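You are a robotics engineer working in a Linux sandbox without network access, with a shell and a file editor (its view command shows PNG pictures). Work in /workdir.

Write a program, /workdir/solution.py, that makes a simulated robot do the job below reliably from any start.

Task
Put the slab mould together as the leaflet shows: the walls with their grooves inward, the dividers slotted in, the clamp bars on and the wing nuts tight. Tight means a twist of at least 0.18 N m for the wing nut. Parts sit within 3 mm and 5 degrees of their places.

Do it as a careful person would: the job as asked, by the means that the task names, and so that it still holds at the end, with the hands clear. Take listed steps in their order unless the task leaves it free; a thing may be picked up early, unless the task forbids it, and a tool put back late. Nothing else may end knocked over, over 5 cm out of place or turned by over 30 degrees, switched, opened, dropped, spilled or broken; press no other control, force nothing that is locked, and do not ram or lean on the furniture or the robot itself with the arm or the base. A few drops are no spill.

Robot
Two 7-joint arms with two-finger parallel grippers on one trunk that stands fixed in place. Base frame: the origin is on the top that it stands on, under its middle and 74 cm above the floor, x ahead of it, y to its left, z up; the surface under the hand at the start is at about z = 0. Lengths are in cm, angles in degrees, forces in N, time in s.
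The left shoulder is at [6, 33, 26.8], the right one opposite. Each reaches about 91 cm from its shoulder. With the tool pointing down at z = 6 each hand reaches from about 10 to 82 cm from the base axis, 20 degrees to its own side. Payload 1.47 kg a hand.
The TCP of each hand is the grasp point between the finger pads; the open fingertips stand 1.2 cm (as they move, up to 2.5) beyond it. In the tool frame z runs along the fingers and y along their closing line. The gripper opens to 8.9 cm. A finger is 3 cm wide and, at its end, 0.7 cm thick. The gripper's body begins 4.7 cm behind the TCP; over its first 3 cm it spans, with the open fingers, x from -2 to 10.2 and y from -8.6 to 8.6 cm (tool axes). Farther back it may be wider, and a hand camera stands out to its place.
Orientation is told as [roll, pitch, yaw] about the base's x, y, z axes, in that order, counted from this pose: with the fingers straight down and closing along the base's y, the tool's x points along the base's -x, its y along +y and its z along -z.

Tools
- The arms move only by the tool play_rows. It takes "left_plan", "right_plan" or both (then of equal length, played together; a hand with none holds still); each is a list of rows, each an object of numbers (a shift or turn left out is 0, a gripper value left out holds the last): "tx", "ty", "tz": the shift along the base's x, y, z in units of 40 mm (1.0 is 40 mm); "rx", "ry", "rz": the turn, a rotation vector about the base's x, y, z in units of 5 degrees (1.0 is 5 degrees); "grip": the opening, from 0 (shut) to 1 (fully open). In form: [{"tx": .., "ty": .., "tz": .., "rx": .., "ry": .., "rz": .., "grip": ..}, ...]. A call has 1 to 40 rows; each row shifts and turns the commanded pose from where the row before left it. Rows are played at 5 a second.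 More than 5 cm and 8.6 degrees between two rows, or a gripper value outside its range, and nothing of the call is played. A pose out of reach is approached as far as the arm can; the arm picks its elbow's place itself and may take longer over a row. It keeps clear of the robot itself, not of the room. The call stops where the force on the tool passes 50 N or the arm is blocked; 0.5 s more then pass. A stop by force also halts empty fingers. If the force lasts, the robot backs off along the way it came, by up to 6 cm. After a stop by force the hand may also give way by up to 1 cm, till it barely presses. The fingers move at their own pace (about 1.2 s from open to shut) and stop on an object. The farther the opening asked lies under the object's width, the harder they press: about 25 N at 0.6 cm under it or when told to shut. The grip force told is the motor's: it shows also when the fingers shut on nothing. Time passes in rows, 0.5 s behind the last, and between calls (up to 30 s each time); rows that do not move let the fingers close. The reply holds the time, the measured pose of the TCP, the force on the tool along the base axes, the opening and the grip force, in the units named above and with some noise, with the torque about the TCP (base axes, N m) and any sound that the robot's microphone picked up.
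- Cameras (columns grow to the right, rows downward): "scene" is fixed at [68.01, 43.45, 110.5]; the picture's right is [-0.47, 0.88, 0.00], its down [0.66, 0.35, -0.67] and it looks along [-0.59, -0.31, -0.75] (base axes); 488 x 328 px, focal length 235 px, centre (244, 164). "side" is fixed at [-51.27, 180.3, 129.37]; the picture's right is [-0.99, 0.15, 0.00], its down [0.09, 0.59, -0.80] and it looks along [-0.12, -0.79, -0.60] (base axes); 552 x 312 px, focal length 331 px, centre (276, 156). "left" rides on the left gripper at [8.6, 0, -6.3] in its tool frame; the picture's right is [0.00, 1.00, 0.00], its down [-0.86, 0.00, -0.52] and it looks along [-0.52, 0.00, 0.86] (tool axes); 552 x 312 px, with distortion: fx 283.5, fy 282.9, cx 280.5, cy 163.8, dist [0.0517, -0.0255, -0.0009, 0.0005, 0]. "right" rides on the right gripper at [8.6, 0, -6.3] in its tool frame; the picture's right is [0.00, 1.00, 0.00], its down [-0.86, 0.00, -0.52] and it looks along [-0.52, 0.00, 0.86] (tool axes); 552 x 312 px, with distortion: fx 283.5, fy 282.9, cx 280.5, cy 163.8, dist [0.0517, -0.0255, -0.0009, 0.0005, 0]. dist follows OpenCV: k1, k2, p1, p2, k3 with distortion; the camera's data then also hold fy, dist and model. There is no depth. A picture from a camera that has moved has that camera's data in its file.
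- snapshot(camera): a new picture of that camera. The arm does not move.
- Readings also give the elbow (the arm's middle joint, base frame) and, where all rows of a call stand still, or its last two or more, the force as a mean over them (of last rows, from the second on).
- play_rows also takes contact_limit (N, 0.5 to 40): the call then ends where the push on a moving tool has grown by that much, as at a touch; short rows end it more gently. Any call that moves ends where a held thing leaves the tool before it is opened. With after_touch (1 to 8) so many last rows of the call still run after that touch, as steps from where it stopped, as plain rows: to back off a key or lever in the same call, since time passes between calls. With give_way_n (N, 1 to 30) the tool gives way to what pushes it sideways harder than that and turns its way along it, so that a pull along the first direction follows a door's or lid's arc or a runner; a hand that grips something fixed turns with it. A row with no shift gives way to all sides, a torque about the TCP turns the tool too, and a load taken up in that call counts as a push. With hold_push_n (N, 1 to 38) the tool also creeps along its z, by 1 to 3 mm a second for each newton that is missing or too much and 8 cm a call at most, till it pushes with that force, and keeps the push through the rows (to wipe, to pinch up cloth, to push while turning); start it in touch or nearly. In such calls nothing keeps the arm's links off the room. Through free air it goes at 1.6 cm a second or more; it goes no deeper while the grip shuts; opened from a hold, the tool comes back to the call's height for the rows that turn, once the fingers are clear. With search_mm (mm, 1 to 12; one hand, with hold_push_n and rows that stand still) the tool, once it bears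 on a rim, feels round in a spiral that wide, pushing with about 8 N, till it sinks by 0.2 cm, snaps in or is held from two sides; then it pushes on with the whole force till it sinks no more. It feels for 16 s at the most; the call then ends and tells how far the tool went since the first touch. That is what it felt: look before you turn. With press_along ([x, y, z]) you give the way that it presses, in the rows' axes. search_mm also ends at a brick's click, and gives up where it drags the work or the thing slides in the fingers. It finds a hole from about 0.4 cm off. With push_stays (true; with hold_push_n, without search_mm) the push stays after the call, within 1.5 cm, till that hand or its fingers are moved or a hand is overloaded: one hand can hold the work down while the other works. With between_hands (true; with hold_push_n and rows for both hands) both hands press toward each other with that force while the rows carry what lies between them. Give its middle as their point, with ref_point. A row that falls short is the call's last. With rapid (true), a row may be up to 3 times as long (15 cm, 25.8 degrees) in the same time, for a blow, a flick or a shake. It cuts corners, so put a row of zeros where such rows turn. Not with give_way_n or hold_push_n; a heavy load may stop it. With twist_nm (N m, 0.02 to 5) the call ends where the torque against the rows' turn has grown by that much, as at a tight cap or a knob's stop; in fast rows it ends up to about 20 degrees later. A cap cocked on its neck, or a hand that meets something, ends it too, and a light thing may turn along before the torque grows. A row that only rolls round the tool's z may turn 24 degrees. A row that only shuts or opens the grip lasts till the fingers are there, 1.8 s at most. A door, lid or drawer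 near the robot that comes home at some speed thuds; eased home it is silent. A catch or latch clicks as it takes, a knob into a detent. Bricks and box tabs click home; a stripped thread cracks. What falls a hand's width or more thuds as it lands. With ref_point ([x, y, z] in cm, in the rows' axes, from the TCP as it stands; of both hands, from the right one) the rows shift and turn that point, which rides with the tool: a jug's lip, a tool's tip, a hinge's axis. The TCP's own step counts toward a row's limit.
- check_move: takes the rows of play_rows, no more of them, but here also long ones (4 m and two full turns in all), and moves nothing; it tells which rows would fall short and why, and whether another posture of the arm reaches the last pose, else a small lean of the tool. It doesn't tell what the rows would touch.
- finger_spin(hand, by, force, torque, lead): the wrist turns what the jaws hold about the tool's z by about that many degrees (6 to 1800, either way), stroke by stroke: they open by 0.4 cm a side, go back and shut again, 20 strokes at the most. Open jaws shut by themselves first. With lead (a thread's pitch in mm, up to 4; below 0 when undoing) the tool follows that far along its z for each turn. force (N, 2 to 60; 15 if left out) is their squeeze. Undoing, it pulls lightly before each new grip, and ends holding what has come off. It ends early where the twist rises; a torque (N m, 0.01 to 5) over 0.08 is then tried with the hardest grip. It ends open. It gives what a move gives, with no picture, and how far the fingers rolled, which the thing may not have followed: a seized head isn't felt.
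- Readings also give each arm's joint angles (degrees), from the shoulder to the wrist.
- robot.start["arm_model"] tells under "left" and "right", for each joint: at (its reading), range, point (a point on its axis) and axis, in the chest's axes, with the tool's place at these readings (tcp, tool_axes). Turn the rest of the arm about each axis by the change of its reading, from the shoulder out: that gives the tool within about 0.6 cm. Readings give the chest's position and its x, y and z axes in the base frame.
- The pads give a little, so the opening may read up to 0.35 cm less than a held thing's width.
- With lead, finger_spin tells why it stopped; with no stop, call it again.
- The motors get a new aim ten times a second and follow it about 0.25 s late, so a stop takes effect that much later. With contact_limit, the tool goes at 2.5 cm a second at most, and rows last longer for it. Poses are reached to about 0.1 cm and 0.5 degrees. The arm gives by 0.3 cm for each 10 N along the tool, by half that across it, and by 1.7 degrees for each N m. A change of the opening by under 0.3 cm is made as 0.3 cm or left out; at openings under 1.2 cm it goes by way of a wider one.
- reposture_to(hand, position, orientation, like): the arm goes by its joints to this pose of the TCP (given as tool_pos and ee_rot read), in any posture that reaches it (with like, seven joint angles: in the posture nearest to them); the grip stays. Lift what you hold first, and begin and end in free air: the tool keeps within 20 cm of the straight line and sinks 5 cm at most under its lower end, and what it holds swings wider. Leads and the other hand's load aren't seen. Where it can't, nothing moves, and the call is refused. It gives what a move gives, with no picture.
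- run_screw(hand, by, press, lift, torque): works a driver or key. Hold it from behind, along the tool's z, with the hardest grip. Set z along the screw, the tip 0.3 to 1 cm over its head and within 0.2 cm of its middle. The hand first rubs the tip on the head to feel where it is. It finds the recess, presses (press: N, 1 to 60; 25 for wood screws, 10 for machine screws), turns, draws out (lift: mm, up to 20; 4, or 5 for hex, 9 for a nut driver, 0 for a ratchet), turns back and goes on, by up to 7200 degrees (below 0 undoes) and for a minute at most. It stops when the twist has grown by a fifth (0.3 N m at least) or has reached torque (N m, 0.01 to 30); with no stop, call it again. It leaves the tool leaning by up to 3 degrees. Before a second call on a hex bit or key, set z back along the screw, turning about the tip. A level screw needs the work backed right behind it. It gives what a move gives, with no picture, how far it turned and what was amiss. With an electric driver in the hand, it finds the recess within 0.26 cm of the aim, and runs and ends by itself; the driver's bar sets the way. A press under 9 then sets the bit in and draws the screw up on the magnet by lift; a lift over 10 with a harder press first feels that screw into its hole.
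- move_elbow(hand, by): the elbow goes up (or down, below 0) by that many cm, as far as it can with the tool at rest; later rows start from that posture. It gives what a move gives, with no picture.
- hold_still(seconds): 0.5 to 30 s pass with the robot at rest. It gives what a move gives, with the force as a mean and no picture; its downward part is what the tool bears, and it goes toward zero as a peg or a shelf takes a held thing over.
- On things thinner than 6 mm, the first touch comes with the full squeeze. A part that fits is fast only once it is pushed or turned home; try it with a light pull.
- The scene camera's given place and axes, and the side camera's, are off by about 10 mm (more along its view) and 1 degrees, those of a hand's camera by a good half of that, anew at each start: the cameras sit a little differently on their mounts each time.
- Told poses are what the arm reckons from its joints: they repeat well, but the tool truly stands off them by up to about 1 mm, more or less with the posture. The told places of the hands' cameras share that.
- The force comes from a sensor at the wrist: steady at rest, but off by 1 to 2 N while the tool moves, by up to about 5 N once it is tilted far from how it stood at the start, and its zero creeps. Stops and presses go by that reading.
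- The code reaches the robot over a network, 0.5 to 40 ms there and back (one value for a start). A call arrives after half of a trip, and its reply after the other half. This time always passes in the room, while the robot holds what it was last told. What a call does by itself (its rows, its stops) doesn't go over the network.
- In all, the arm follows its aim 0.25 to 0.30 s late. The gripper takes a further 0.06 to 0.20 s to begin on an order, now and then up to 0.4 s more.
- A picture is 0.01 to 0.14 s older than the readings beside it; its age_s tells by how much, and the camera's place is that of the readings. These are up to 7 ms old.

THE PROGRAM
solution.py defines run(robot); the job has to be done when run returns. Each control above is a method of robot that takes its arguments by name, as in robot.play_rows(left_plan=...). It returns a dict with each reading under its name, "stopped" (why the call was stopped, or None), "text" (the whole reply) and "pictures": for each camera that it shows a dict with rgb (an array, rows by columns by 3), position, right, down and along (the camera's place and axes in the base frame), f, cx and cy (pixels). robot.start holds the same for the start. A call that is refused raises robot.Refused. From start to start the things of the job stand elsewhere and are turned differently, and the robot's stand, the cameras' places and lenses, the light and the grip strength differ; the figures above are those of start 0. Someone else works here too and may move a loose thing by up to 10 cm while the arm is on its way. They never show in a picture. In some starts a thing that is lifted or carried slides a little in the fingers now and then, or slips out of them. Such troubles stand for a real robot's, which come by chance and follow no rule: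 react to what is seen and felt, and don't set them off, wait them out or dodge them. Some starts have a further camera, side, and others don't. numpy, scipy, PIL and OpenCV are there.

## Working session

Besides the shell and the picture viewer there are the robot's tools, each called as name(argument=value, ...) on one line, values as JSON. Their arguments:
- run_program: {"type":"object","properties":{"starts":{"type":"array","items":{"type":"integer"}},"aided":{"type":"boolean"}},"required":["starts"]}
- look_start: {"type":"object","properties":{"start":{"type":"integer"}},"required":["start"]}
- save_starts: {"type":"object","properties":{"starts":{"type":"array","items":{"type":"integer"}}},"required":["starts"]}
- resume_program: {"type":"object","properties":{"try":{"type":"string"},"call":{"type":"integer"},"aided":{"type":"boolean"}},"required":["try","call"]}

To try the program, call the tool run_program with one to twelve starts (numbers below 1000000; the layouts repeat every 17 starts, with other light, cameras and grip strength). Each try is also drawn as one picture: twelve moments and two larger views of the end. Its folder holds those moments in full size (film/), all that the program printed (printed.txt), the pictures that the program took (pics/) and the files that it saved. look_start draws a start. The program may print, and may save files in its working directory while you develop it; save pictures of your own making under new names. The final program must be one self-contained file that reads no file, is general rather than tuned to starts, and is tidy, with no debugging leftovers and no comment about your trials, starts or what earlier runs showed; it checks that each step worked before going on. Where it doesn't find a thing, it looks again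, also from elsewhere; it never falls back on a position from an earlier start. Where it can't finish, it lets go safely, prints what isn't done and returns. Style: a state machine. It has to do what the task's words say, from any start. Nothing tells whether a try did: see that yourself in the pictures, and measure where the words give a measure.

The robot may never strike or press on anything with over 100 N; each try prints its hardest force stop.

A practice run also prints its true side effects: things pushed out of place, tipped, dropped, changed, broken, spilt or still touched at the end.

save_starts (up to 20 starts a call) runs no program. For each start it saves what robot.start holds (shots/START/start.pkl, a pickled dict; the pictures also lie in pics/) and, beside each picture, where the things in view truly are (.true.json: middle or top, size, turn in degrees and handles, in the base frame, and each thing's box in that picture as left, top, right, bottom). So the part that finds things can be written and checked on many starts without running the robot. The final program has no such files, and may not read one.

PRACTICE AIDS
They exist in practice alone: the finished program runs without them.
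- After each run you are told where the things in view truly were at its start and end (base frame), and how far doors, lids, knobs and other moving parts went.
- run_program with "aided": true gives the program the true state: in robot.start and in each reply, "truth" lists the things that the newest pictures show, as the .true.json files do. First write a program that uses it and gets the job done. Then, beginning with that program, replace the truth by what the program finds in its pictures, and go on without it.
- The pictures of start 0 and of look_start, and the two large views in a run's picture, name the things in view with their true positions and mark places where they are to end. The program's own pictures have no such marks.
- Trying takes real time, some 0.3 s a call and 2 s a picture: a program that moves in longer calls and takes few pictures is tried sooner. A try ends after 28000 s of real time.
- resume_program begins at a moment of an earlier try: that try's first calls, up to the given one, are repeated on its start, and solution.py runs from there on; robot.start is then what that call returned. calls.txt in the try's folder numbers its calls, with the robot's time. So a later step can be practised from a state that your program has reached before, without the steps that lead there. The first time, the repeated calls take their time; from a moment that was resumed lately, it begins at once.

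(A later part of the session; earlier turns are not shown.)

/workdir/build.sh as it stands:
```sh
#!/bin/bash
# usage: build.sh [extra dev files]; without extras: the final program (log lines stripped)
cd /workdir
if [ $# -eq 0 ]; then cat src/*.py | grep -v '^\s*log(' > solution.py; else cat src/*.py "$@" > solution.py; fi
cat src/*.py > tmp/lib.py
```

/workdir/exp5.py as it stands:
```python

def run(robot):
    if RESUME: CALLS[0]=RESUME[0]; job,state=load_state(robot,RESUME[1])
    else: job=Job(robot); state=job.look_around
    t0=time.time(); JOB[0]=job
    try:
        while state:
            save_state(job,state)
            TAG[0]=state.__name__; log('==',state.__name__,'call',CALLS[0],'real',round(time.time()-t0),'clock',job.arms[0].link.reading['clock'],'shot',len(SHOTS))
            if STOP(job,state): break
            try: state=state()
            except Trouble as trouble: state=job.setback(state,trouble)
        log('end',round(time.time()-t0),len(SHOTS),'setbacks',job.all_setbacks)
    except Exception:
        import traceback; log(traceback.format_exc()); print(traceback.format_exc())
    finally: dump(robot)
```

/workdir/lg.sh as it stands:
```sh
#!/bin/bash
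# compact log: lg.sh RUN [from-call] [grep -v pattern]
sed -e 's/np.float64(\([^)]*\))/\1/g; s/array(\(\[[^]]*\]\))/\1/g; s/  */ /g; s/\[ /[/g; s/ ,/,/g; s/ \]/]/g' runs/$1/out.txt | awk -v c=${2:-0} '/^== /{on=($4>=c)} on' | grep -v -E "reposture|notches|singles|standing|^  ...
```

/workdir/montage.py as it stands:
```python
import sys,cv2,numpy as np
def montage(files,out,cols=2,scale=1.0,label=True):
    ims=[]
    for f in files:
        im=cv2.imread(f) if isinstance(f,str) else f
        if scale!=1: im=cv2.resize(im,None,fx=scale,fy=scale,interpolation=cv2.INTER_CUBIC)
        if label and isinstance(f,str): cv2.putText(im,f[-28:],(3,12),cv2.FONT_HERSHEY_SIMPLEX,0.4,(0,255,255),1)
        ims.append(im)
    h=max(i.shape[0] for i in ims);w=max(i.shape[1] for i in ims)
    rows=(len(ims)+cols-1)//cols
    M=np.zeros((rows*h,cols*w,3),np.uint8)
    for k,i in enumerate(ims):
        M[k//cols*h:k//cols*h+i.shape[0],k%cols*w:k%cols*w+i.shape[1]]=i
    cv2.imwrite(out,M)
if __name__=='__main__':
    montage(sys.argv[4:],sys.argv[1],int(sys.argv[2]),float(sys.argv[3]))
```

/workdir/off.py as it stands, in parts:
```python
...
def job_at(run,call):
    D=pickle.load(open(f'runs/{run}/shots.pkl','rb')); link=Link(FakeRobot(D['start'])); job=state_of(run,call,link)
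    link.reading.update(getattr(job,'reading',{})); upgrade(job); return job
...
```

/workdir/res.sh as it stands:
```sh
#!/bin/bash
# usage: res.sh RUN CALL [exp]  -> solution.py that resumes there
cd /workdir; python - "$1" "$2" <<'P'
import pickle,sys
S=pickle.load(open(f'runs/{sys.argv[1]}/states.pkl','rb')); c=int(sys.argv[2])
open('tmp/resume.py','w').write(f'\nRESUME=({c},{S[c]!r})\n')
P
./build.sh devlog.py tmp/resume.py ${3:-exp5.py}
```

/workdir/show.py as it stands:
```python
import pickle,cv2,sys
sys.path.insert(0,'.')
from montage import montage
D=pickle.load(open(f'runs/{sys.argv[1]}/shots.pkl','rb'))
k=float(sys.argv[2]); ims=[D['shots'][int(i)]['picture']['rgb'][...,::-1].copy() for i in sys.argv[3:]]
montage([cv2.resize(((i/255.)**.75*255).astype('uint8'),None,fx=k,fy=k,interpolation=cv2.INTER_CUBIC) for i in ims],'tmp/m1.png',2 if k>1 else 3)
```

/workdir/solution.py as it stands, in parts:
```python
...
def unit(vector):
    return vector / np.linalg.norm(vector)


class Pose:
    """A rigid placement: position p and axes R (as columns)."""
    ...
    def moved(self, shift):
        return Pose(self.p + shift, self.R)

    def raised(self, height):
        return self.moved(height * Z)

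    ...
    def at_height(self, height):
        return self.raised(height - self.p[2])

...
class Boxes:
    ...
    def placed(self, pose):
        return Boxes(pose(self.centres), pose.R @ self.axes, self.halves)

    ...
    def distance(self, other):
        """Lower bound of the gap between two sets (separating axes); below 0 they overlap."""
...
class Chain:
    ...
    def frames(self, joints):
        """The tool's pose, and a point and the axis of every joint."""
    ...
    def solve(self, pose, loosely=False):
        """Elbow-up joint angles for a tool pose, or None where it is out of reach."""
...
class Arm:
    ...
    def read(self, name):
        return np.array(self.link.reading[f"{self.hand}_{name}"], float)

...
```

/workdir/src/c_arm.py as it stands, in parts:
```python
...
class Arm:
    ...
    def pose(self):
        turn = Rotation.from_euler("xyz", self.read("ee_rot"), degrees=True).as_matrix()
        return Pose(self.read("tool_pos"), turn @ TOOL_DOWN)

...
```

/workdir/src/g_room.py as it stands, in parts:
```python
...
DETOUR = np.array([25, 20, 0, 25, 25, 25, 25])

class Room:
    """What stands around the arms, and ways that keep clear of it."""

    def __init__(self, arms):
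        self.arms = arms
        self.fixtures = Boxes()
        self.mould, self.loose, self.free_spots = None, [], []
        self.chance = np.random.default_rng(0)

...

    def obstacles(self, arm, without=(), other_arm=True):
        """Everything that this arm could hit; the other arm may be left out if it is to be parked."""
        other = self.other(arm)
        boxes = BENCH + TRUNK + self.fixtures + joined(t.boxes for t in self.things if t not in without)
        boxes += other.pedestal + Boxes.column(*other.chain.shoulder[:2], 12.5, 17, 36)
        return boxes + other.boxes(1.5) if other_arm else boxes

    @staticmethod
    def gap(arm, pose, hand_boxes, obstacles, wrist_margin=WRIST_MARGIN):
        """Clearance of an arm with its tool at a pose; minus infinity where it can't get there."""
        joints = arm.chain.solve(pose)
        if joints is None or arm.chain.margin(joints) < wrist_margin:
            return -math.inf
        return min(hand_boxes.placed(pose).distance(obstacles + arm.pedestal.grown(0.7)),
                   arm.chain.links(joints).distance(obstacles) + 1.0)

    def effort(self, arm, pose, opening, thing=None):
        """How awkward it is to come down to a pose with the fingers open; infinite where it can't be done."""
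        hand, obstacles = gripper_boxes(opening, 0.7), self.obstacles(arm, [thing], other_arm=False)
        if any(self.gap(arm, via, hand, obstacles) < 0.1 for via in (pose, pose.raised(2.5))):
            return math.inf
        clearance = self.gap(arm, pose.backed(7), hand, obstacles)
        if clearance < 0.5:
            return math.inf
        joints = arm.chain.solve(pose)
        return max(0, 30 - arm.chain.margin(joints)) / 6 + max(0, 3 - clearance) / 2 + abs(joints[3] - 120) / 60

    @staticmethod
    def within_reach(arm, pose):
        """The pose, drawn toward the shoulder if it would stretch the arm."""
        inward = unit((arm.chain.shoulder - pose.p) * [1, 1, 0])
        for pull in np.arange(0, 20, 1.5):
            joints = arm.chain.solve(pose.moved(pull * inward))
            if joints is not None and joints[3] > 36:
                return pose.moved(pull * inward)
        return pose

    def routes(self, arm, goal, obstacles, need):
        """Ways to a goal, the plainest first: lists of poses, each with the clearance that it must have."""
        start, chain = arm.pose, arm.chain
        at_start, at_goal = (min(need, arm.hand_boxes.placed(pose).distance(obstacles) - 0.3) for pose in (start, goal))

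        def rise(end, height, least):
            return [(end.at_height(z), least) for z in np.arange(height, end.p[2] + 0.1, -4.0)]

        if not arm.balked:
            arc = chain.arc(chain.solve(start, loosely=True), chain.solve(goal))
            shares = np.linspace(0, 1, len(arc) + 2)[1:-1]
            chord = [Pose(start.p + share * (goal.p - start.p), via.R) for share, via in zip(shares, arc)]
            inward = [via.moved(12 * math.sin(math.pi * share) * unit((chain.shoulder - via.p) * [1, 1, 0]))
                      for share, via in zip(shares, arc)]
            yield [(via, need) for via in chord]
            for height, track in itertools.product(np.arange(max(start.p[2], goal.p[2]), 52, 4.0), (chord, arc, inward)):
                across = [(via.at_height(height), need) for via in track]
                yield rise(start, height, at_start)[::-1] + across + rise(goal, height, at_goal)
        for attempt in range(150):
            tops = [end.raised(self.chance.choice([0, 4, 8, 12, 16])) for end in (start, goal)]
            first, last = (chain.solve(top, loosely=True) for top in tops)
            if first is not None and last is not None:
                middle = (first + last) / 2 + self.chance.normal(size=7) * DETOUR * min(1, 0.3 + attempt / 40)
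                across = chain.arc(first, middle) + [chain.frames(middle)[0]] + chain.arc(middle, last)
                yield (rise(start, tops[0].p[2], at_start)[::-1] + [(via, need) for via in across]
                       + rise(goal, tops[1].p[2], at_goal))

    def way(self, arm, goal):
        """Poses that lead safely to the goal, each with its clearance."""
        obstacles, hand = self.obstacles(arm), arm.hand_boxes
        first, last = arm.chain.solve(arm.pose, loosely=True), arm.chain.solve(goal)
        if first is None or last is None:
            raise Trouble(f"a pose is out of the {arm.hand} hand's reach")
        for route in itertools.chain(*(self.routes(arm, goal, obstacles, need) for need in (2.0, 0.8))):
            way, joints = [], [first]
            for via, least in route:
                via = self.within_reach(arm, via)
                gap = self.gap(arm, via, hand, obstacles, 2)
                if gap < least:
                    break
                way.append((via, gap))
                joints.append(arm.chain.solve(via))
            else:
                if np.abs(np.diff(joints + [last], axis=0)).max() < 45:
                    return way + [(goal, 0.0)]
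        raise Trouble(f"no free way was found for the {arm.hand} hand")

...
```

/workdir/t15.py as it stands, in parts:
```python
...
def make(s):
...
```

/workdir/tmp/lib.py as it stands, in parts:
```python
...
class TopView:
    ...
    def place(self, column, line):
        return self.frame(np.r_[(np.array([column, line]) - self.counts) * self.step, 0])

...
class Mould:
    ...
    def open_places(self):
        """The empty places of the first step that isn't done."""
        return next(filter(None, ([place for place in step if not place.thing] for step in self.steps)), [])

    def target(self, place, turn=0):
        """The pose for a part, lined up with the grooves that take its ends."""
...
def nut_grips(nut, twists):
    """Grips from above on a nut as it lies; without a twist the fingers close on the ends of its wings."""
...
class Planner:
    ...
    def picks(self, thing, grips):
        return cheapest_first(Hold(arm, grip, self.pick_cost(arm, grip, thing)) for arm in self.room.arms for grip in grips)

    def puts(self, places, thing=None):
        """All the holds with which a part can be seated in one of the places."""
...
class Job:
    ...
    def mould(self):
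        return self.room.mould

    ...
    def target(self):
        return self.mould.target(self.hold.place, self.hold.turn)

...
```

```bash
cd /workdir && python - <<'P'
s=open('src/g_room.py').read()
a=s.index('    def routes(self, arm, goal'); b=s.index('    def way(self, arm, goal')
s=s[:a]+'''    @staticmethod
    def plain_routes(arm, goal):
        """Straight to the goal; or up, across and down, the lowest first."""
        start, chain = arm.pose, arm.chain
        arc = chain.arc(chain.solve(start, loosely=True), chain.solve(goal))
        shares = np.linspace(0, 1, len(arc) + 2)[1:-1]
        chord = [Pose(start.p + share * (goal.p - start.p), via.R) for share, via in zip(shares, arc)]
        inward = [via.moved(12 * math.sin(math.pi * share) * unit((chain.shoulder - via.p) * [1, 1, 0]))
                  for share, via in zip(shares, arc)]
        yield [], chord, []
        for height, track in itertools.product(np.arange(max(start.p[2], goal.p[2]), 52, 4.0), (chord, arc, inward)):
            yield descent(height, start)[::-1], [via.at_height(height) for via in track], descent(height, goal)

    def detours(self, arm, goal):
        """Up, across by way of a posture chosen at random, and down."""
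        start, chain = arm.pose, arm.chain
        for attempt in range(150):
            tops = [end.raised(self.chance.choice([0, 4, 8, 12, 16])) for end in (start, goal)]
            first, last = (chain.solve(top, loosely=True) for top in tops)
            if first is not None and last is not None:
                middle = (first + last) / 2 + self.chance.normal(size=7) * DETOUR * min(1, 0.3 + attempt / 40)
                across = chain.arc(first, middle) + [chain.frames(middle)[0]] + chain.arc(middle, last)
                yield descent(tops[0].p[2], start)[::-1], across, descent(tops[1].p[2], goal)

'''+s[b:]
a=s.index('        for route in itertools.chain(*(self.routes'); b=s.index('                via = self.within_reach(arm, via)')
s=s[:a]+'''        at_start, at_goal = (hand.placed(pose).distance(obstacles) - 0.3 for pose in (arm.pose, goal))
        makers = (self.detours, self.plain_routes) if arm.balked else (self.plain_routes, self.detours)
        for need, route in ((need, route) for need in (2.0, 0.8) for make in makers for route in make(arm, goal)):
            leasts = min(need, at_start), need, min(need, at_goal)
            way, joints = [], [first]
            for via, least in ((via, least) for stretch, least in zip(route, leasts) for via in stretch):
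'''+s[b:]
s=s.replace('''class Room:''','''def descent(height, end):
    """Poses straight down from a height to a pose, without that."""
    return [end.at_height(z) for z in np.arange(height, end.p[2] + 0.1, -4.0)]


class Room:''')
open('src/g_room.py','w').write(s)
P
./res.sh 015_start2 477; python -c "import ast;ast.parse(open('solution.py').read())"
```

```text
(no output)
```

resume_program(try="015_start2", call=477)

```text
start 2: the program ran to its end; ended at 1749 s after 399 calls; force stops 0; side effects: none; picture: runs/018_start2/film.png
truly, at the start (base frame, cm): slab mould base middle [29.5, -2.3, 4.7], turned -85.0 degrees; long wall middle [35.9, 20.0, 3.3], turned -180.0 degrees; short wall middle [35.9, 30.0, 3.3], turned -180.0 degrees; one-slot divider middle [34.3, -24.2, 3.0], turned -177.0 degrees; clamp bar middle [31.7, -32.9, 1.4], turned -177.0 degrees; long wall middle [35.9, 15.0, 3.3], turned -180.0 degrees; short wall middle [35.9, 25.0, 3.3], turned -180.0 degrees; one-slot divider middle [34.5, -27.9, 3.0], turned -177.0 degrees; clamp bar middle [31.9, -38.1, 1.4], turned -177.0 degrees; two-slot divider middle [34.2, -20.5, 3.0], turned -177.0 degrees; wing nut middle [43.5, 36.3, 0.6], turned 83.0 degrees; leaflet middle [58.8, -5.3, 13.3], turned -89.0 degrees; parts holder middle [32.9, 22.5, 1.0], turned -90.0 degrees; parts holder middle [31.6, -29.6, 1.0], turned -87.0 degrees; soap blackberry middle [42.4, -46.0, 1.4], turned -90.0 degrees; green cake slice middle [33.1, -48.6, 3.1], turned 90.0 degrees
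truly, at the end (base frame, cm): slab mould base middle [29.5, -2.3, 4.7], turned -85.0 degrees; long wall middle [20.7, -3.2, 4.5], turned -85.0 degrees; short wall middle [30.4, -11.3, 4.5], turned 5.0 degrees; one-slot divider middle [29.8, -5.2, 4.8], turned 5.0 degrees; clamp bar middle [30.3, -11.2, 7.6], turned -175.0 degrees; long wall middle [38.2, -1.5, 4.5], turned 95.0 degrees; short wall middle [28.7, 6.6, 4.5], turned -175.0 degrees; one-slot divider middle [29.2, 0.5, 4.8], turned 5.0 degrees; clamp bar middle [28.7, 6.6, 8.3], turned -174.0 degrees; two-slot divider middle [29.5, -2.3, 4.8], turned -85.0 degrees; wing nut middle [19.9, 36.7, 0.6], turned -61.0 degrees; wing nut middle [3.5, 19.7, 0.6], turned 81.0 degrees; wing nut middle [10.1, 15.6, 0.6], turned -155.0 degrees; green cake slice middle [23.4, -58.4, 3.1], turned -90.0 degrees; pink cake slice middle [23.4, -48.6, 3.1], turned 90.0 degrees; cake stand middle [29.4, -77.0, 2.6], turned -90.0 degrees
truly, parts that move: window handle turns from 0 (shut) to 90 (open) degrees: 0 at the start, 0 to 0 on the way, 0 at the end
Setback: no way was found to fetch a wing nut.
Setback: no way was found to fetch a wing nut.
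Setback: no way was found to fetch a wing nut.
Setback: no way was found to fetch a wing nut.
Setback: no way was found to fetch a wing nut.
Setback: no way was found to fetch a wing nut.
Setback: no way was found to fetch a wing nut.
Setback: no way was found to fetch a wing nut.
Setback: no way was found to fetch a wing nut.
Not done: wing nut, wing nut, wing nut.
```

```bash
cd /workdir; W=260 ./lg.sh 018_start2 | head -120; cat runs/018_start2/printed.txt | tail -5
```

```text
== hand_over call 477 real 0 clock 879.0 shot 0
 refit nut q 0.87 1 ([0.045, 0.117, -0.053], [-0.561, 0.199, 0.431])
 reach (0, 0) ([-0.008, 0.018, -0.084], [0.116, -0.096, 0.034])
 taken 0.4 ([0.6, 0.7, -0.8], [0.03, 0.12, -0.04])
== line_up call 496 real 49 clock 926.8 shot 2
 mould q 0.96 n 454 [-0.075 -0.029 -0.081 0.072 -0.026 0.002] [0.005 0.006 0.009 0.043 0.039 0.031]
 rest True 0.116 ([0.5, 0.1, 0.3], [-0.01, 0.06, 0.])
 mould q 0.93 n 361 [0.022 -0.01 -0.063 0.053 -0.012 0.034] [0.005 0.007 0.009 0.061 0.036 0.035]
 line up ([-0.014, -0.008, -0.002], [0.01, -0.1, -0.07])
 mould q 0.93 n 361 [0.008 -0.005 -0.06 0.024 -0.016 -0.037] [0.005 0.007 0.009 0.06 0.036 0.032]
 line up ([-0.004, -0.011, 0.001], [0.009, -0.1, -0.136])
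== seat call 513 real 84 clock 956.6 shot 5
 peck [0. 0. 0.] [0.014 0.006 1.499] -0.06
 at -0.46 [-0.009 -0.032 0.739]
 pressed [0. 0.] -0.11 [[0.299, -0.028, 0.3], [0.009, -0.011, 0.]]
== let_go call 519 real 97 clock 966.1 shot 5
== screw call 519 real 97 clock 966.1 shot 5
 stroke 0 0 0.35 [0.035 -0.028 0.058] F [-0.1 -2.5 0.2]
 False [-0.095 -0.038 0.008] 180 F [-1.7 -3.6 1.6] T 0.019999999999999997 [59.5 17.9 -9.8 111.9 3.9 50.8 42.3]
 stroke 1 0 0.35 [-0.046 -0.02 -0.042] F [0.4 -0.9 0.1]
 False [0.024 -0.02 -0.092] 180 F [2.8 1.6 -0.1] T 0.03 [58.8 17.7 -9. 112.5 3.8 49.8 42.4]
 stroke 2 0 0.35 [0.03 -0.058 -0.072] F [0.1 1.8 -0.2]
 False [-0.11 -0.028 -0.112] 180 F [-3.2 -0.8 -0.1] T 0.03 [58.1 18. -8.1 112.2 3.2 50.3 43.2]
 stroke 3 0 0.35 [-0.034 -0.044 -0.022] F [0.1 -1.2 -0.1]
 False [-0.004 -0.034 -0.052] 180 F [3.2 2.2 -2.9] T 0.01 [57.3 17.7 -7.3 112.6 2.6 49.6 43.3]
 stroke 4 0 0.35 [-0.07 -0.055 -0.093] F [0. -0.3 -0.3]
 False [-0.04 -0.045 -0.143] 180 F [0.7 1.2 -0.2] T -0.02 [57.2 18. -7.2 112.4 2.9 49.8 43.1]
 stroke 5 0 0.35 [0.026 -0.041 -0.112] F [-0.5 -2.6 0.4]
 False [-0.094 -0.031 -0.142] 180 F [-1.6 -3.7 0.3] T 0.03 [57.3 18.1 -7.3 112.2 2.9 50.1 43.4]
 stroke 6 0 0.35 [-0.046 -0.042 0.017] F [0.1 -2.5 -0.1]
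 False [-0.046 -0.022 -0.003] 180 F [-0.4 -2.9 0.1] T 0.04 [56.6 18. -6.7 112.2 2.7 50.1 43.6]
 stroke 7 0 0.35 [0.026 -0.028 -0.043] F [-0.1 0.1 0.1]
 False [-0.084 -0.018 -0.103] 180 F [-2.5 -1.9 0.8] T 0.019999999999999997 [56. 18.3 -6. 112. 2.7 50.3 43.5]
 stroke 8 0 0.35 [0.009 -0.008 -0.013] F [0. -0.3 0.2]
 False [-0.021 -0.018 -0.063] 180 F [0.4 0.3 0.2] T 0.0 [56.3 18.1 -6.2 112.4 2.4 49.7 43.5]
 stroke 9 0 0.35 [0.037 -0.01 0.007] F [-0.2 0.5 -0.3]
 False [-0.013 -0.01 -0.043] 180 F [-2.8 -0.5 0.1] T 0.0 [55.9 18.1 -6. 112.4 2.8 49.7 42.9]
 stroke 10 0 0.35 [-0.039 -0.007 -0.063] F [0.2 0.5 0.]
 False [0.041 -0.017 -0.103] 180 F [3.1 2.2 0.1] T 0.02 [56.2 18.1 -6.2 112.7 2.5 49.1 43.7]
 stroke 11 0 0.35 [-0.005 -0.038 -0.043] F [-0.2 -1. -0.1]
 False [0.015 -0.018 -0.083] 180 F [0.7 0.6 -0.2] T 0.04 [55.8 18.2 -5.7 112.3 2.1 49.7 43.6]
 stroke 12 0 0.35 [0.072 -0.001 -0.033] F [0.4 -1.8 0.6]
 True [0.072 -0.021 -0.033] 15 F [-0.1 -0.8 0.1] T -0.05 [34.3 19. 17.3 112. -7.3 50.2 -114.9]
 twist -0.02 15.0 0.35
 twist 0.052 24.8 0.35
 twist 0.055 34.5 0.35
 stroke 13 45 0.35 [-0.058 0.013 0.037] F [-1.2 -1.5 -0.1]
 True [-0.048 0.023 0.037] 52 F [-0.9 -0.9 -0.3] T -0.05 [38.3 18.5 13.1 112.2 -5.5 50. -78.8]
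 twist -0.023 52.3 0.35
 twist 0.05 61.8 0.35
 twist 0.057 72.0 0.35
 stroke 14 82 0.35 [-0.013 0.037 0.007] F [-0.1 0.1 0.1]
 True [-0.013 0.037 0.007] 85 F [-0.2 0. 0.2] T -0.04 [41.8 18.3 9.4 112.3 -3.9 49.7 -47.2]
 twist -0.02 85.0 0.35
 twist 0.052 94.9 0.35
 twist 0.055 105.0 0.35
 stroke 15 115 0.35 [0.008 0.047 -0.033] F [-0.2 0. -0.2]
 True [0.018 0.047 -0.033] 124 F [-0.1 0.2 -0.2] T -0.05 [45.9 18.2 5. 112.2 -2.2 49.7 -9.2]
 twist -0.02 124.2 0.35
 twist 0.062 134.3 0.35
 twist 0.05 144.1 0.35
 stroke 16 154 0.35 [-0.002 -0.024 0.017] F [0.1 0. 0.4]
 True [-0.002 -0.024 0.017] 166 F [-0.3 0.3 0.3] T -0.04 [50.2 17.9 0.1 112.6 0.1 49.5 31.3]
 twist -0.025 166.3 0.35
 twist 0.055 175.9 0.35
 twist 0.045 185.9 0.35
 stroke 17 16 0.35 [0.01 -0.015 -0.003] F [-0.1 -0.7 0.1]
 True [-0.05 0.005 -0.003] 26 F [-1. -0.9 0.1] T 0.52 [32.2 19. 19.8 112.3 -8.5 50.1 -103.1]
 twist 0.538 26.0 0.4
== choose call 690 real 586 clock 1261.3 shot 5
 TROUBLE no way was found to fetch a wing nut
== search_near call 690 real 590 clock 1261.3 shot 5
 nut? 0.56 q 0.81 [20.117 37.061 0.9] [19.832 36.769 0.664] 4
 nut? 0.40 q 0.25 [15.867 22.061 8.5] [14.203 22.965 7.463] 3
 nut? 0.26 q 0.20 [19.367 44.061 8.5] [19.14 43.306 8.406] 3
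 nut? 0.22 q 0.17 [26.617 33.811 8.5] [25.55 34.01 8.756] 3
 nut? 0.21 q 0.15 [20.867 26.561 8.5] [20.786 27.058 9.192] 3
 nut? 0.19 q 0.13 [25.867 41.311 8.5] [25.031 40.907 8.756] 3
 nut? 0.17 q 0.81 [21.867 36.561 3.] [19.849 36.765 0.692] 4
 nut? 0.17 q 0.57 [20.117 39.061 3.] [20.174 37.165 1.238] 4
 find wing nut [19.867 36.811 2.] [([19.849, 36.765, 0.692], [0.177, 0.956, -0.235]), ([19.832, 36.769, 0.664], [0.18, 0.956, -0.23]), ([20.174, 37.165, 1.238], [0.03, -0.163, 0.986])]
== choose call 703 real 612 clock 1294.8 shot 9
 TROUBLE no way was found to fetch a wing nut
== search_near call 703 real 623 clock 1294.8 shot 9
 nut? 0.49 q 0.77 [10.173 15.35 0.9] [9.948 15.726 0.561] 4
 nut? 0.36 q 0.74 [4.173 19.1 3.] [3.414 19.804 0.677] 4
 nut? 0.29 q 0.77 [10.673 14.85 3.] [9.951 15.713 0.575] 4
 nut? 0.26 q 0.01 [24.923 9.6 8.5] [26.805 11.265 5.905] 2
 nut? 0.23 q 0.06 [5.173 18.85 8.5] [4.738 19.741 7.754] 4
 nut? 0.17 q 0.14 [9.673 15.6 8.5] [9.363 15.395 7.667] 4
 nut? 0.17 q 0.24 [22.923 8.35 8.5] [23.487 7.731 6.199] 2
 nut? 0.14 q 0.36 [20.423 8.35 3.] [22.241 8.039 5.038] 2
 nut? 0.13 q 0.10 [18.673 2.6 8.5] [18.377 1.39 7.085] 2
 find wing nut [9.923 15.6 2.] [([9.948, 15.726, 0.561], [-0.026, 0.859, -0.511]), ([9.951, 15.713, 0.575], [-0.027, 0.859, -0.511])]
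== choose call 717 real 645 clock 1327.2 shot 13
 TROUBLE no way was found to fetch a wing nut
== search_near call 717 real 655 clock 1327.2 shot 13
 nut? 0.51 q 0.77 [3.139 19.979 0.9] [3.395 19.831 0.67] 4
 nut? 0.39 q 0.61 [11.139 14.729 3.] [10.105 15.628 0.744] 3
 nut? 0.29 q 0.37 [7.639 4.729 8.5] [6.982 5.293 10.585] 4
 nut? 0.26 q 0.73 [4.889 18.979 3.] [3.399 19.816 0.749] 4
 nut? 0.24 q 0.49 [1.139 19.479 3.] [3.111 19.991 1.334] 4
 nut? 0.17 q 0.40 [15.389 4.729 8.5] [12.401 4.649 8.463] 2
 nut? 0.17 q 0.16 [9.889 16.979 8.5] [8.314 17.075 7.71] 3
 nut? 0.16 q 0.43 [8.639 14.979 8.5] [6.332 17.678 4.941] 2
 nut? 0.15 q 0.38 [14.389 4.729 3.] [14.762 4.325 4.774] 2
 find wing nut [3.389 19.729 2.] [([3.395, 19.831, 0.67], [-0.02, 0.845, -0.534]), ([3.399, 19.816, 0.749], [-0.129, 0.861, -0.492])]
== choose call 728 real 676 clock 1356.9 shot 17
 TROUBLE no way was found to fetch a wing nut
== search_near call 728 real 688 clock 1356.9 shot 17
 nut? 0.39 q 0.24 [15.599 22.265 8.5] [14.099 22.88 7.575] 3
 nut? 0.26 q 0.08 [19.349 44.015 8.5] [19.137 43.254 8.559] 3
 nut? 0.22 q 0.04 [26.599 33.765 8.5] [25.741 33.628 9.354] 3
 nut? 0.21 q 0.08 [20.849 26.515 8.5] [20.784 27.238 9.109] 3
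 nut? 0.19 q 0.06 [26.099 41.265 8.5] [25.705 41.046 8.92] 3
 nut? 0.17 q 0.72 [21.849 36.765 3.] [19.885 36.825 0.699] 4
 nut? 0.16 q 0.48 [19.849 39.265 3.] [20.11 37.398 1.283] 4
 find wing nut [19.849 36.765 2.] []
 nut? 0.32 q 0.24 [5.349 16.015 8.5] [6.109 15.016 10.572] 2
 nut? 0.32 q 0.54 [10.349 14.765 3.] [10.045 15.277 1.362] 3
Setback: no way was found to fetch a wing nut.
Setback: no way was found to fetch a wing nut.
Setback: no way was found to fetch a wing nut.
Setback: no way was found to fetch a wing nut.
Not done: wing nut, wing nut, wing nut.
```

View /workdir/runs/018_start2/film.png

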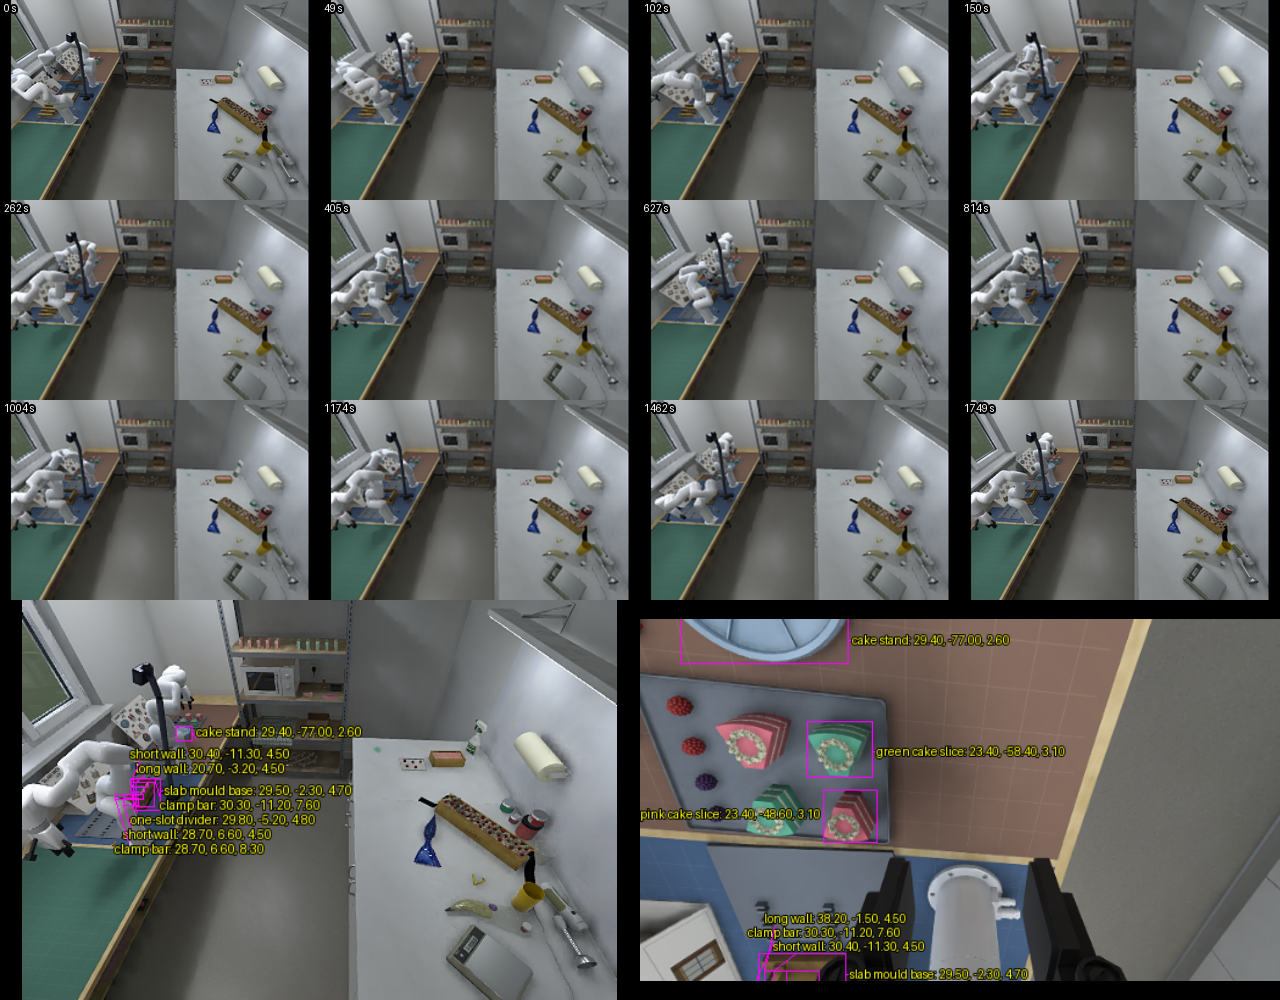

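```bash
cd /workdir && W=220 ./lg.sh 015_start2 375 "long wall|short wall|divider" | head -64; python show.py 015_start2 1.2 74 75 76 77; grep -n "truly, at the end" -r runs/015_start2/*.txt | cut -c1-900; ls runs/015_start2 runs/018_start2
```

```text
== seat call 395 real 580 clock 732.7 shot 71
 peck [0. 0. 0.] [0.004 -0.014 2.682] 0.01
 at -0.52 [0.021 0.007 1.88]
 pressed [0. 0.] -0.02 [[0.398, -0.039, -0.1], [0.007, 0.07, 0.03]]
== let_go call 406 real 595 clock 750.4 shot 71
 mould q 0.92 n 1084 [0.05 0.007 0.015 0.013 -0.023 0.02] [0.003 0.005 0.004 0.028 0.023 0.016]
 clamp bar [0.015 0.016 0.] 0.12
== choose call 410 real 599 clock 755.3 shot 72
 plan clamp bar [31.955 -37.959 1.355] [('right', [7., -0., 2.724], [0., 0., -1.], 0.8, [9., 0., 7.], 180)] [] None
== hover call 410 real 600 clock 755.3 shot 72
 refit q 0.97 0.84 [178. 17.] [-0.075 -0.053 0.007 -0. -0. -0.051] [0.01 0.004 0.025 0. 0. 0.03]
 relocated [31.882 -38.015 1.362] [-0.073 -0.056 0.007] [0. -0. -0.051]
== pick_up call 419 real 612 clock 780.0 shot 73
 down False ([-0.056, 0.021, 0.068], [0.004, 0.078, 0.157])
 gripped 2.21 2.2 ([-0.056, 0.021, 0.068], [0.004, 0.078, 0.157])
== line_up call 424 real 617 clock 788.9 shot 73
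 refit q 0.78 0.76 [45. 19.] [0.038 0.089 0. -0. -0. 0.115] [0.005 0.007 0. 0. 0. 0.112]
 mould q 0.91 n 560 [-0.044 -0.117 -0.084 -0.378 -0.018 0.163] [0.007 0.006 0.007 0.039 0.036 0.036]
 rest True 0.065 ([0.2, 0.1, 0.5], [-0.04, -0.05, 0.])
 refit q 0.80 0.81 [46. 19.] [-0.055 0.012 0. -0. -0. 0.062] [0.005 0.006 0. 0. 0. 0.094]
 mould q 0.94 n 553 [0.029 0.032 -0.091 -0.168 -0.051 0.] [0.007 0.005 0.005 0.035 0.041 0.028]
 line up ([0.008, 0.022, -0.046], [0.08, 0.208, -0.1])
 refit q 0.81 0.81 [45. 19.] [0.009 -0.021 0. -0. -0. 0.012] [0.005 0.006 0. 0. 0. 0.096]
 mould q 0.92 n 540 [-0.017 -0.002 -0.094 -0.083 -0.065 0.016] [0.007 0.006 0.005 0.036 0.04 0.03]
 line up ([-0.021, 0.008, 0.021], [-0.109, 0.09, 0.091])
== seat call 446 real 642 clock 819.4 shot 76
 peck [0. 0. 0.] [0.016 -0.001 2.646] 0.01
 at -0.45 [0.013 -0.03 1.946]
 pressed [0. 0.] -0.02 [[0.1, -0.01, 0.3], [0.01, -0.001, 0.01]]
== let_go call 458 real 658 clock 838.2 shot 76
 mould q 0.92 n 1007 [0.03 0.037 -0.058 0.046 -0.148 -0.097] [0.004 0.005 0.004 0.027 0.027 0.018]
 clamp bar [0.007 -0.095 -0.] 0.12
 clamp bar [-0.047 0.107 0.] -0.13
== choose call 462 real 661 clock 843.1 shot 77
 plan wing nut [43.364 36.49 0.721] [('left', [-0.124, 1.403, -0.275], [0.055, -0.879, 0.474], 0.6, None, 0), ('right', [0., 0., 3.787], [0., 0., -1.], 0.1, [9., -11., 8.2], 270)] [[40.019, 29.147, 9.495]] None
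== hover call 462 real 663 clock 843.1 shot 77
 refit nut q 0.90 1 ([0.058, -0.066, -0.], [0., -0., 0.247])
 relocated [43.457 36.388 0.573] [0.091 -0.15 -0.138] [2.025 0.294 1.906]
== pick_up call 471 real 676 clock 868.5 shot 78
 down True ([-0.032, -0.041, 0.081], [0.125, 0.186, 0.518])
 gripped 3.52 3.5301691831172155 ([-0.012, -0.031, -0.099], [0.124, 0.186, 0.118])
== hand_over call 477 real 682 clock 879.0 shot 78
 TROUBLE no free way was found for the right hand
== regroup call 480 real 691 clock 887.5 shot 78
== hand_over call 482 real 696 clock 894.1 shot 78
 TROUBLE no free way was found for the right hand
== regroup call 484 real 701 clock 896.9 shot 78
== hand_over call 485 real 705 clock 902.4 shot 78
 TROUBLE no free way was found for the right hand
== regroup call 487 real 709 clock 905.1 shot 78
== hand_over call 488 real 714 clock 910.6 shot 78
 TROUBLE no free way was found for the right hand
== regroup call 490 real 718 clock 913.4 shot 78
== hand_over call 491 real 722 clock 918.8 shot 78
 TROUBLE no free way was found for the right hand
== regroup call 493 real 726 clock 921.6 shot 78
== hand_over call 494 real 730 clock 927.1 shot 78
 TROUBLE no free way was found for the right hand
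== regroup call 496 real 734 clock 929.9 shot 78
== hand_over call 497 real 738 clock 935.3 shot 78
 TROUBLE no free way was found for the right hand
== regroup call 499 real 742 clock 938.1 shot 78
== hand_over call 500 real 746 clock 943.5 shot 78
 TROUBLE no free way was found for the right hand
runs/015_start2:
calls.txt
film
film.png
out.txt
pics
printed.txt
shots.pkl
solution.py
states.pkl

runs/018_start2:
calls.txt
film
film.png
out.txt
pics
printed.txt
shots.pkl
solution.py
states.pkl
```

View /workdir/tmp/m1.png

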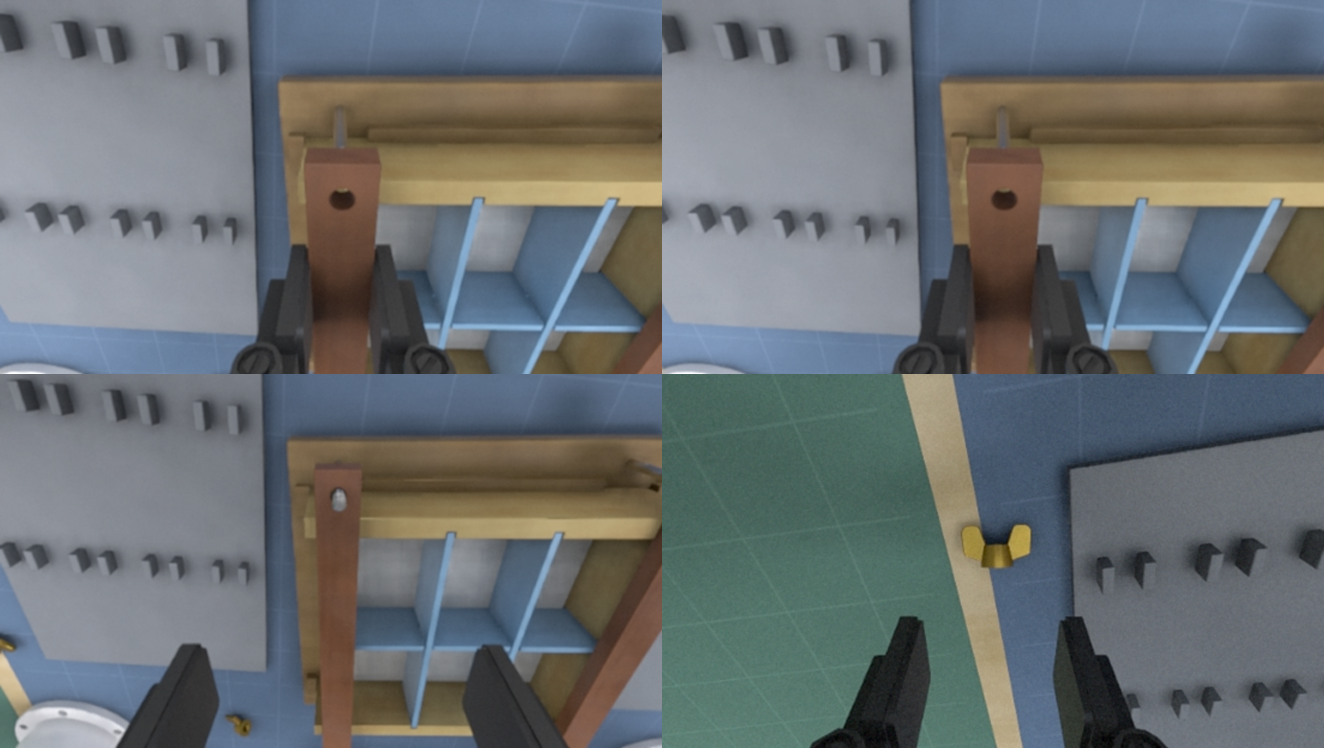

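```bash
cd /workdir && cat > t17.py <<'P'
exec(open('off.py').read())
job=job_at('018_start2',690); pl=job.planner; room=job.room
places=job.mould.open_places()
for p in places: print(job.mould.target(p).p)
t0=time.time(); puts=pl.puts(places); print(time.time()-t0,[(h.arm.hand,h.place.pose.p[:2],h.turn,round(h.cost,1)) for h in puts])
for nut in room.loose:
    t0=time.time(); pk=pl.picks(nut,nut_grips(nut,(0,180))); print(nut.middle,nut.pose.R[2],len(pk),[(h.arm.hand,round(h.cost,1)) for h in pk[:5]],time.time()-t0)
    pk=pl.picks(nut,nut_grips(nut,range(0,360,30))); print('   any',len(pk),[(h.arm.hand,round(h.cost,1)) for h in pk[:5]])
print(room.free_spots)
P
python t17.py; ./lg.sh 015_start2 340 "long wall|short wall|divider" | grep -A12 "plan clamp" | head -16
```

```text
[17.701  5.631  8.156]
[ 19.384 -12.29    8.156]
[ 41.287 -10.233   8.156]
0.5934925079345703 [('left', array([ -9., -11.]), 120, np.float64(0.3)), ('left', array([ -9., -11.]), 150, np.float64(0.3)), ('right', array([ -9., -11.]), 210, np.float64(0.3)), ('right', array([ -9., -11.]), 240, np.float64(0.3)), ('right', array([ 9., 11.]), 240, np.float64(0.3)), ('right', array([ 9., 11.]), 270, np.float64(0.3)), ('right', array([ 9., 11.]), 300, np.float64(0.3)), ('left', array([ -9., -11.]), 180, np.float64(0.4)), ('right', array([ -9., -11.]), 180, np.float64(0.7)), ('left', array([-9., 11.]), 90, np.float64(1.1)), ('left', array([-9., 11.]), 120, np.float64(1.1)), ('left', array([-9., 11.]), 150, np.float64(1.1)), ('right', array([ -9., -11.]), 270, np.float64(1.5)), ('left', array([ -9., -11.]), 90, np.float64(1.7)), ('left', array([ 9., 11.]), 90, np.float64(2.2)), ('left', array([ 9., 11.]), 120, np.float64(2.2)), ('left', array([ 9., 11.]), 150, np.float64(2.2)), ('right', array([ 9., 11.]),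 210, np.float64(2.5)), ('left', array([-9., 11.]), 60, np.float64(2.8)), ('left', array([ 9., 11.]), 180, np.float64(3.5)), ('right', array([-9., 11.]), 210, np.float64(3.8)), ('right', array([-9., 11.]), 240, np.float64(3.8)), ('right', array([-9., 11.]), 270, np.float64(3.8)), ('right', array([-9., 11.]), 300, np.float64(3.8))]
[ 9.923 15.6    0.515] [-0.004  0.861 -0.509] 0 [] 0.20679426193237305
   any 0 []
[ 3.389 19.729  0.718] [-0.054  0.921 -0.385] 0 [] 0.14493131637573242
   any 0 []
[array([24.339, 17.547,  0.892]), array([24.327, 22.547,  0.892]), array([24.316, 27.547,  0.892]), array([35.839, 17.573,  0.892]), array([35.827, 22.573,  0.892]), array([35.816, 27.573,  0.892]), array([ 22.891, -24.6  ,   0.789]), array([ 23.143, -29.969,   0.789]), array([ 23.394, -35.338,   0.789]), array([ 34.379, -24.063,   0.789]), array([ 34.63 , -29.432,   0.789]), array([ 34.881, -34.801,   0.789])]
 plan clamp bar [31.721 -32.76 1.367] [('left', [-4.6, 0., 2.724], [0., 0., -1.], 0.0, [-9., 0., 7.], 180)] [] None
== hover call 365 real 542 clock 685.0 shot 67
 refit q 0.93 0.79 [196. 17.] [-0.029 -0.105 0.029 -0. -0. 0.102] [0.007 0.003 0.024 0. 0. 0.025]
 relocated [31.697 -32.866 1.397] [-0.024 -0.106 0.029] [0. -0. 0.102]
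== pick_up call 369 real 548 clock 697.1 shot 68
 down False ([0.01, 0.02, 0.031], [0.093, -0.1, -0.265])
 gripped 2.21 2.2 ([0.01, 0.02, 0.001], [0.093, -0.1, -0.265])
== line_up call 374 real 555 clock 706.0 shot 68
 refit q 0.85 0.76 [56. 19.] [-0.102 -0.048 0. -0. 0. 0.296] [0.004 0.008 0. 0. 0. 0.083]
 mould q 0.85 n 662 [-0.016 -0.06 0.049 -0.012 -0.226 0.025] [0.005 0.006 0.005 0.037 0.032 0.028]
 rest True -0.059 ([0.5, 0.2, -0.2], [-0.01, 0.1, 0.02])
 refit q 0.81 0.81 [56. 19.] [0.007 0.005 -0. 0. -0. 0.184] [0.003 0.008 0. 0. 0. 0.091]
 mould q 0.91 n 494 [0.003 0.005 0.03 -0.071 -0.15 0.003] [0.005 0.006 0.005 0.035 0.033 0.029]
--
 plan clamp bar [31.955 -37.959 1.355] [('right', [7., -0., 2.724], [0., 0., -1.], 0.8, [9., 0., 7.], 180)] [] None
== hover call 410 real 600 clock 755.3 shot 72
```

```bash
cd /workdir && python show.py 015_start2 1.2 68 69 70 71; cat > exp7.py <<'P'

def STOP(job,state): return state.__name__=='choose'
P
./build.sh devlog.py exp5.py exp7.py
```

```text
(no output)
```

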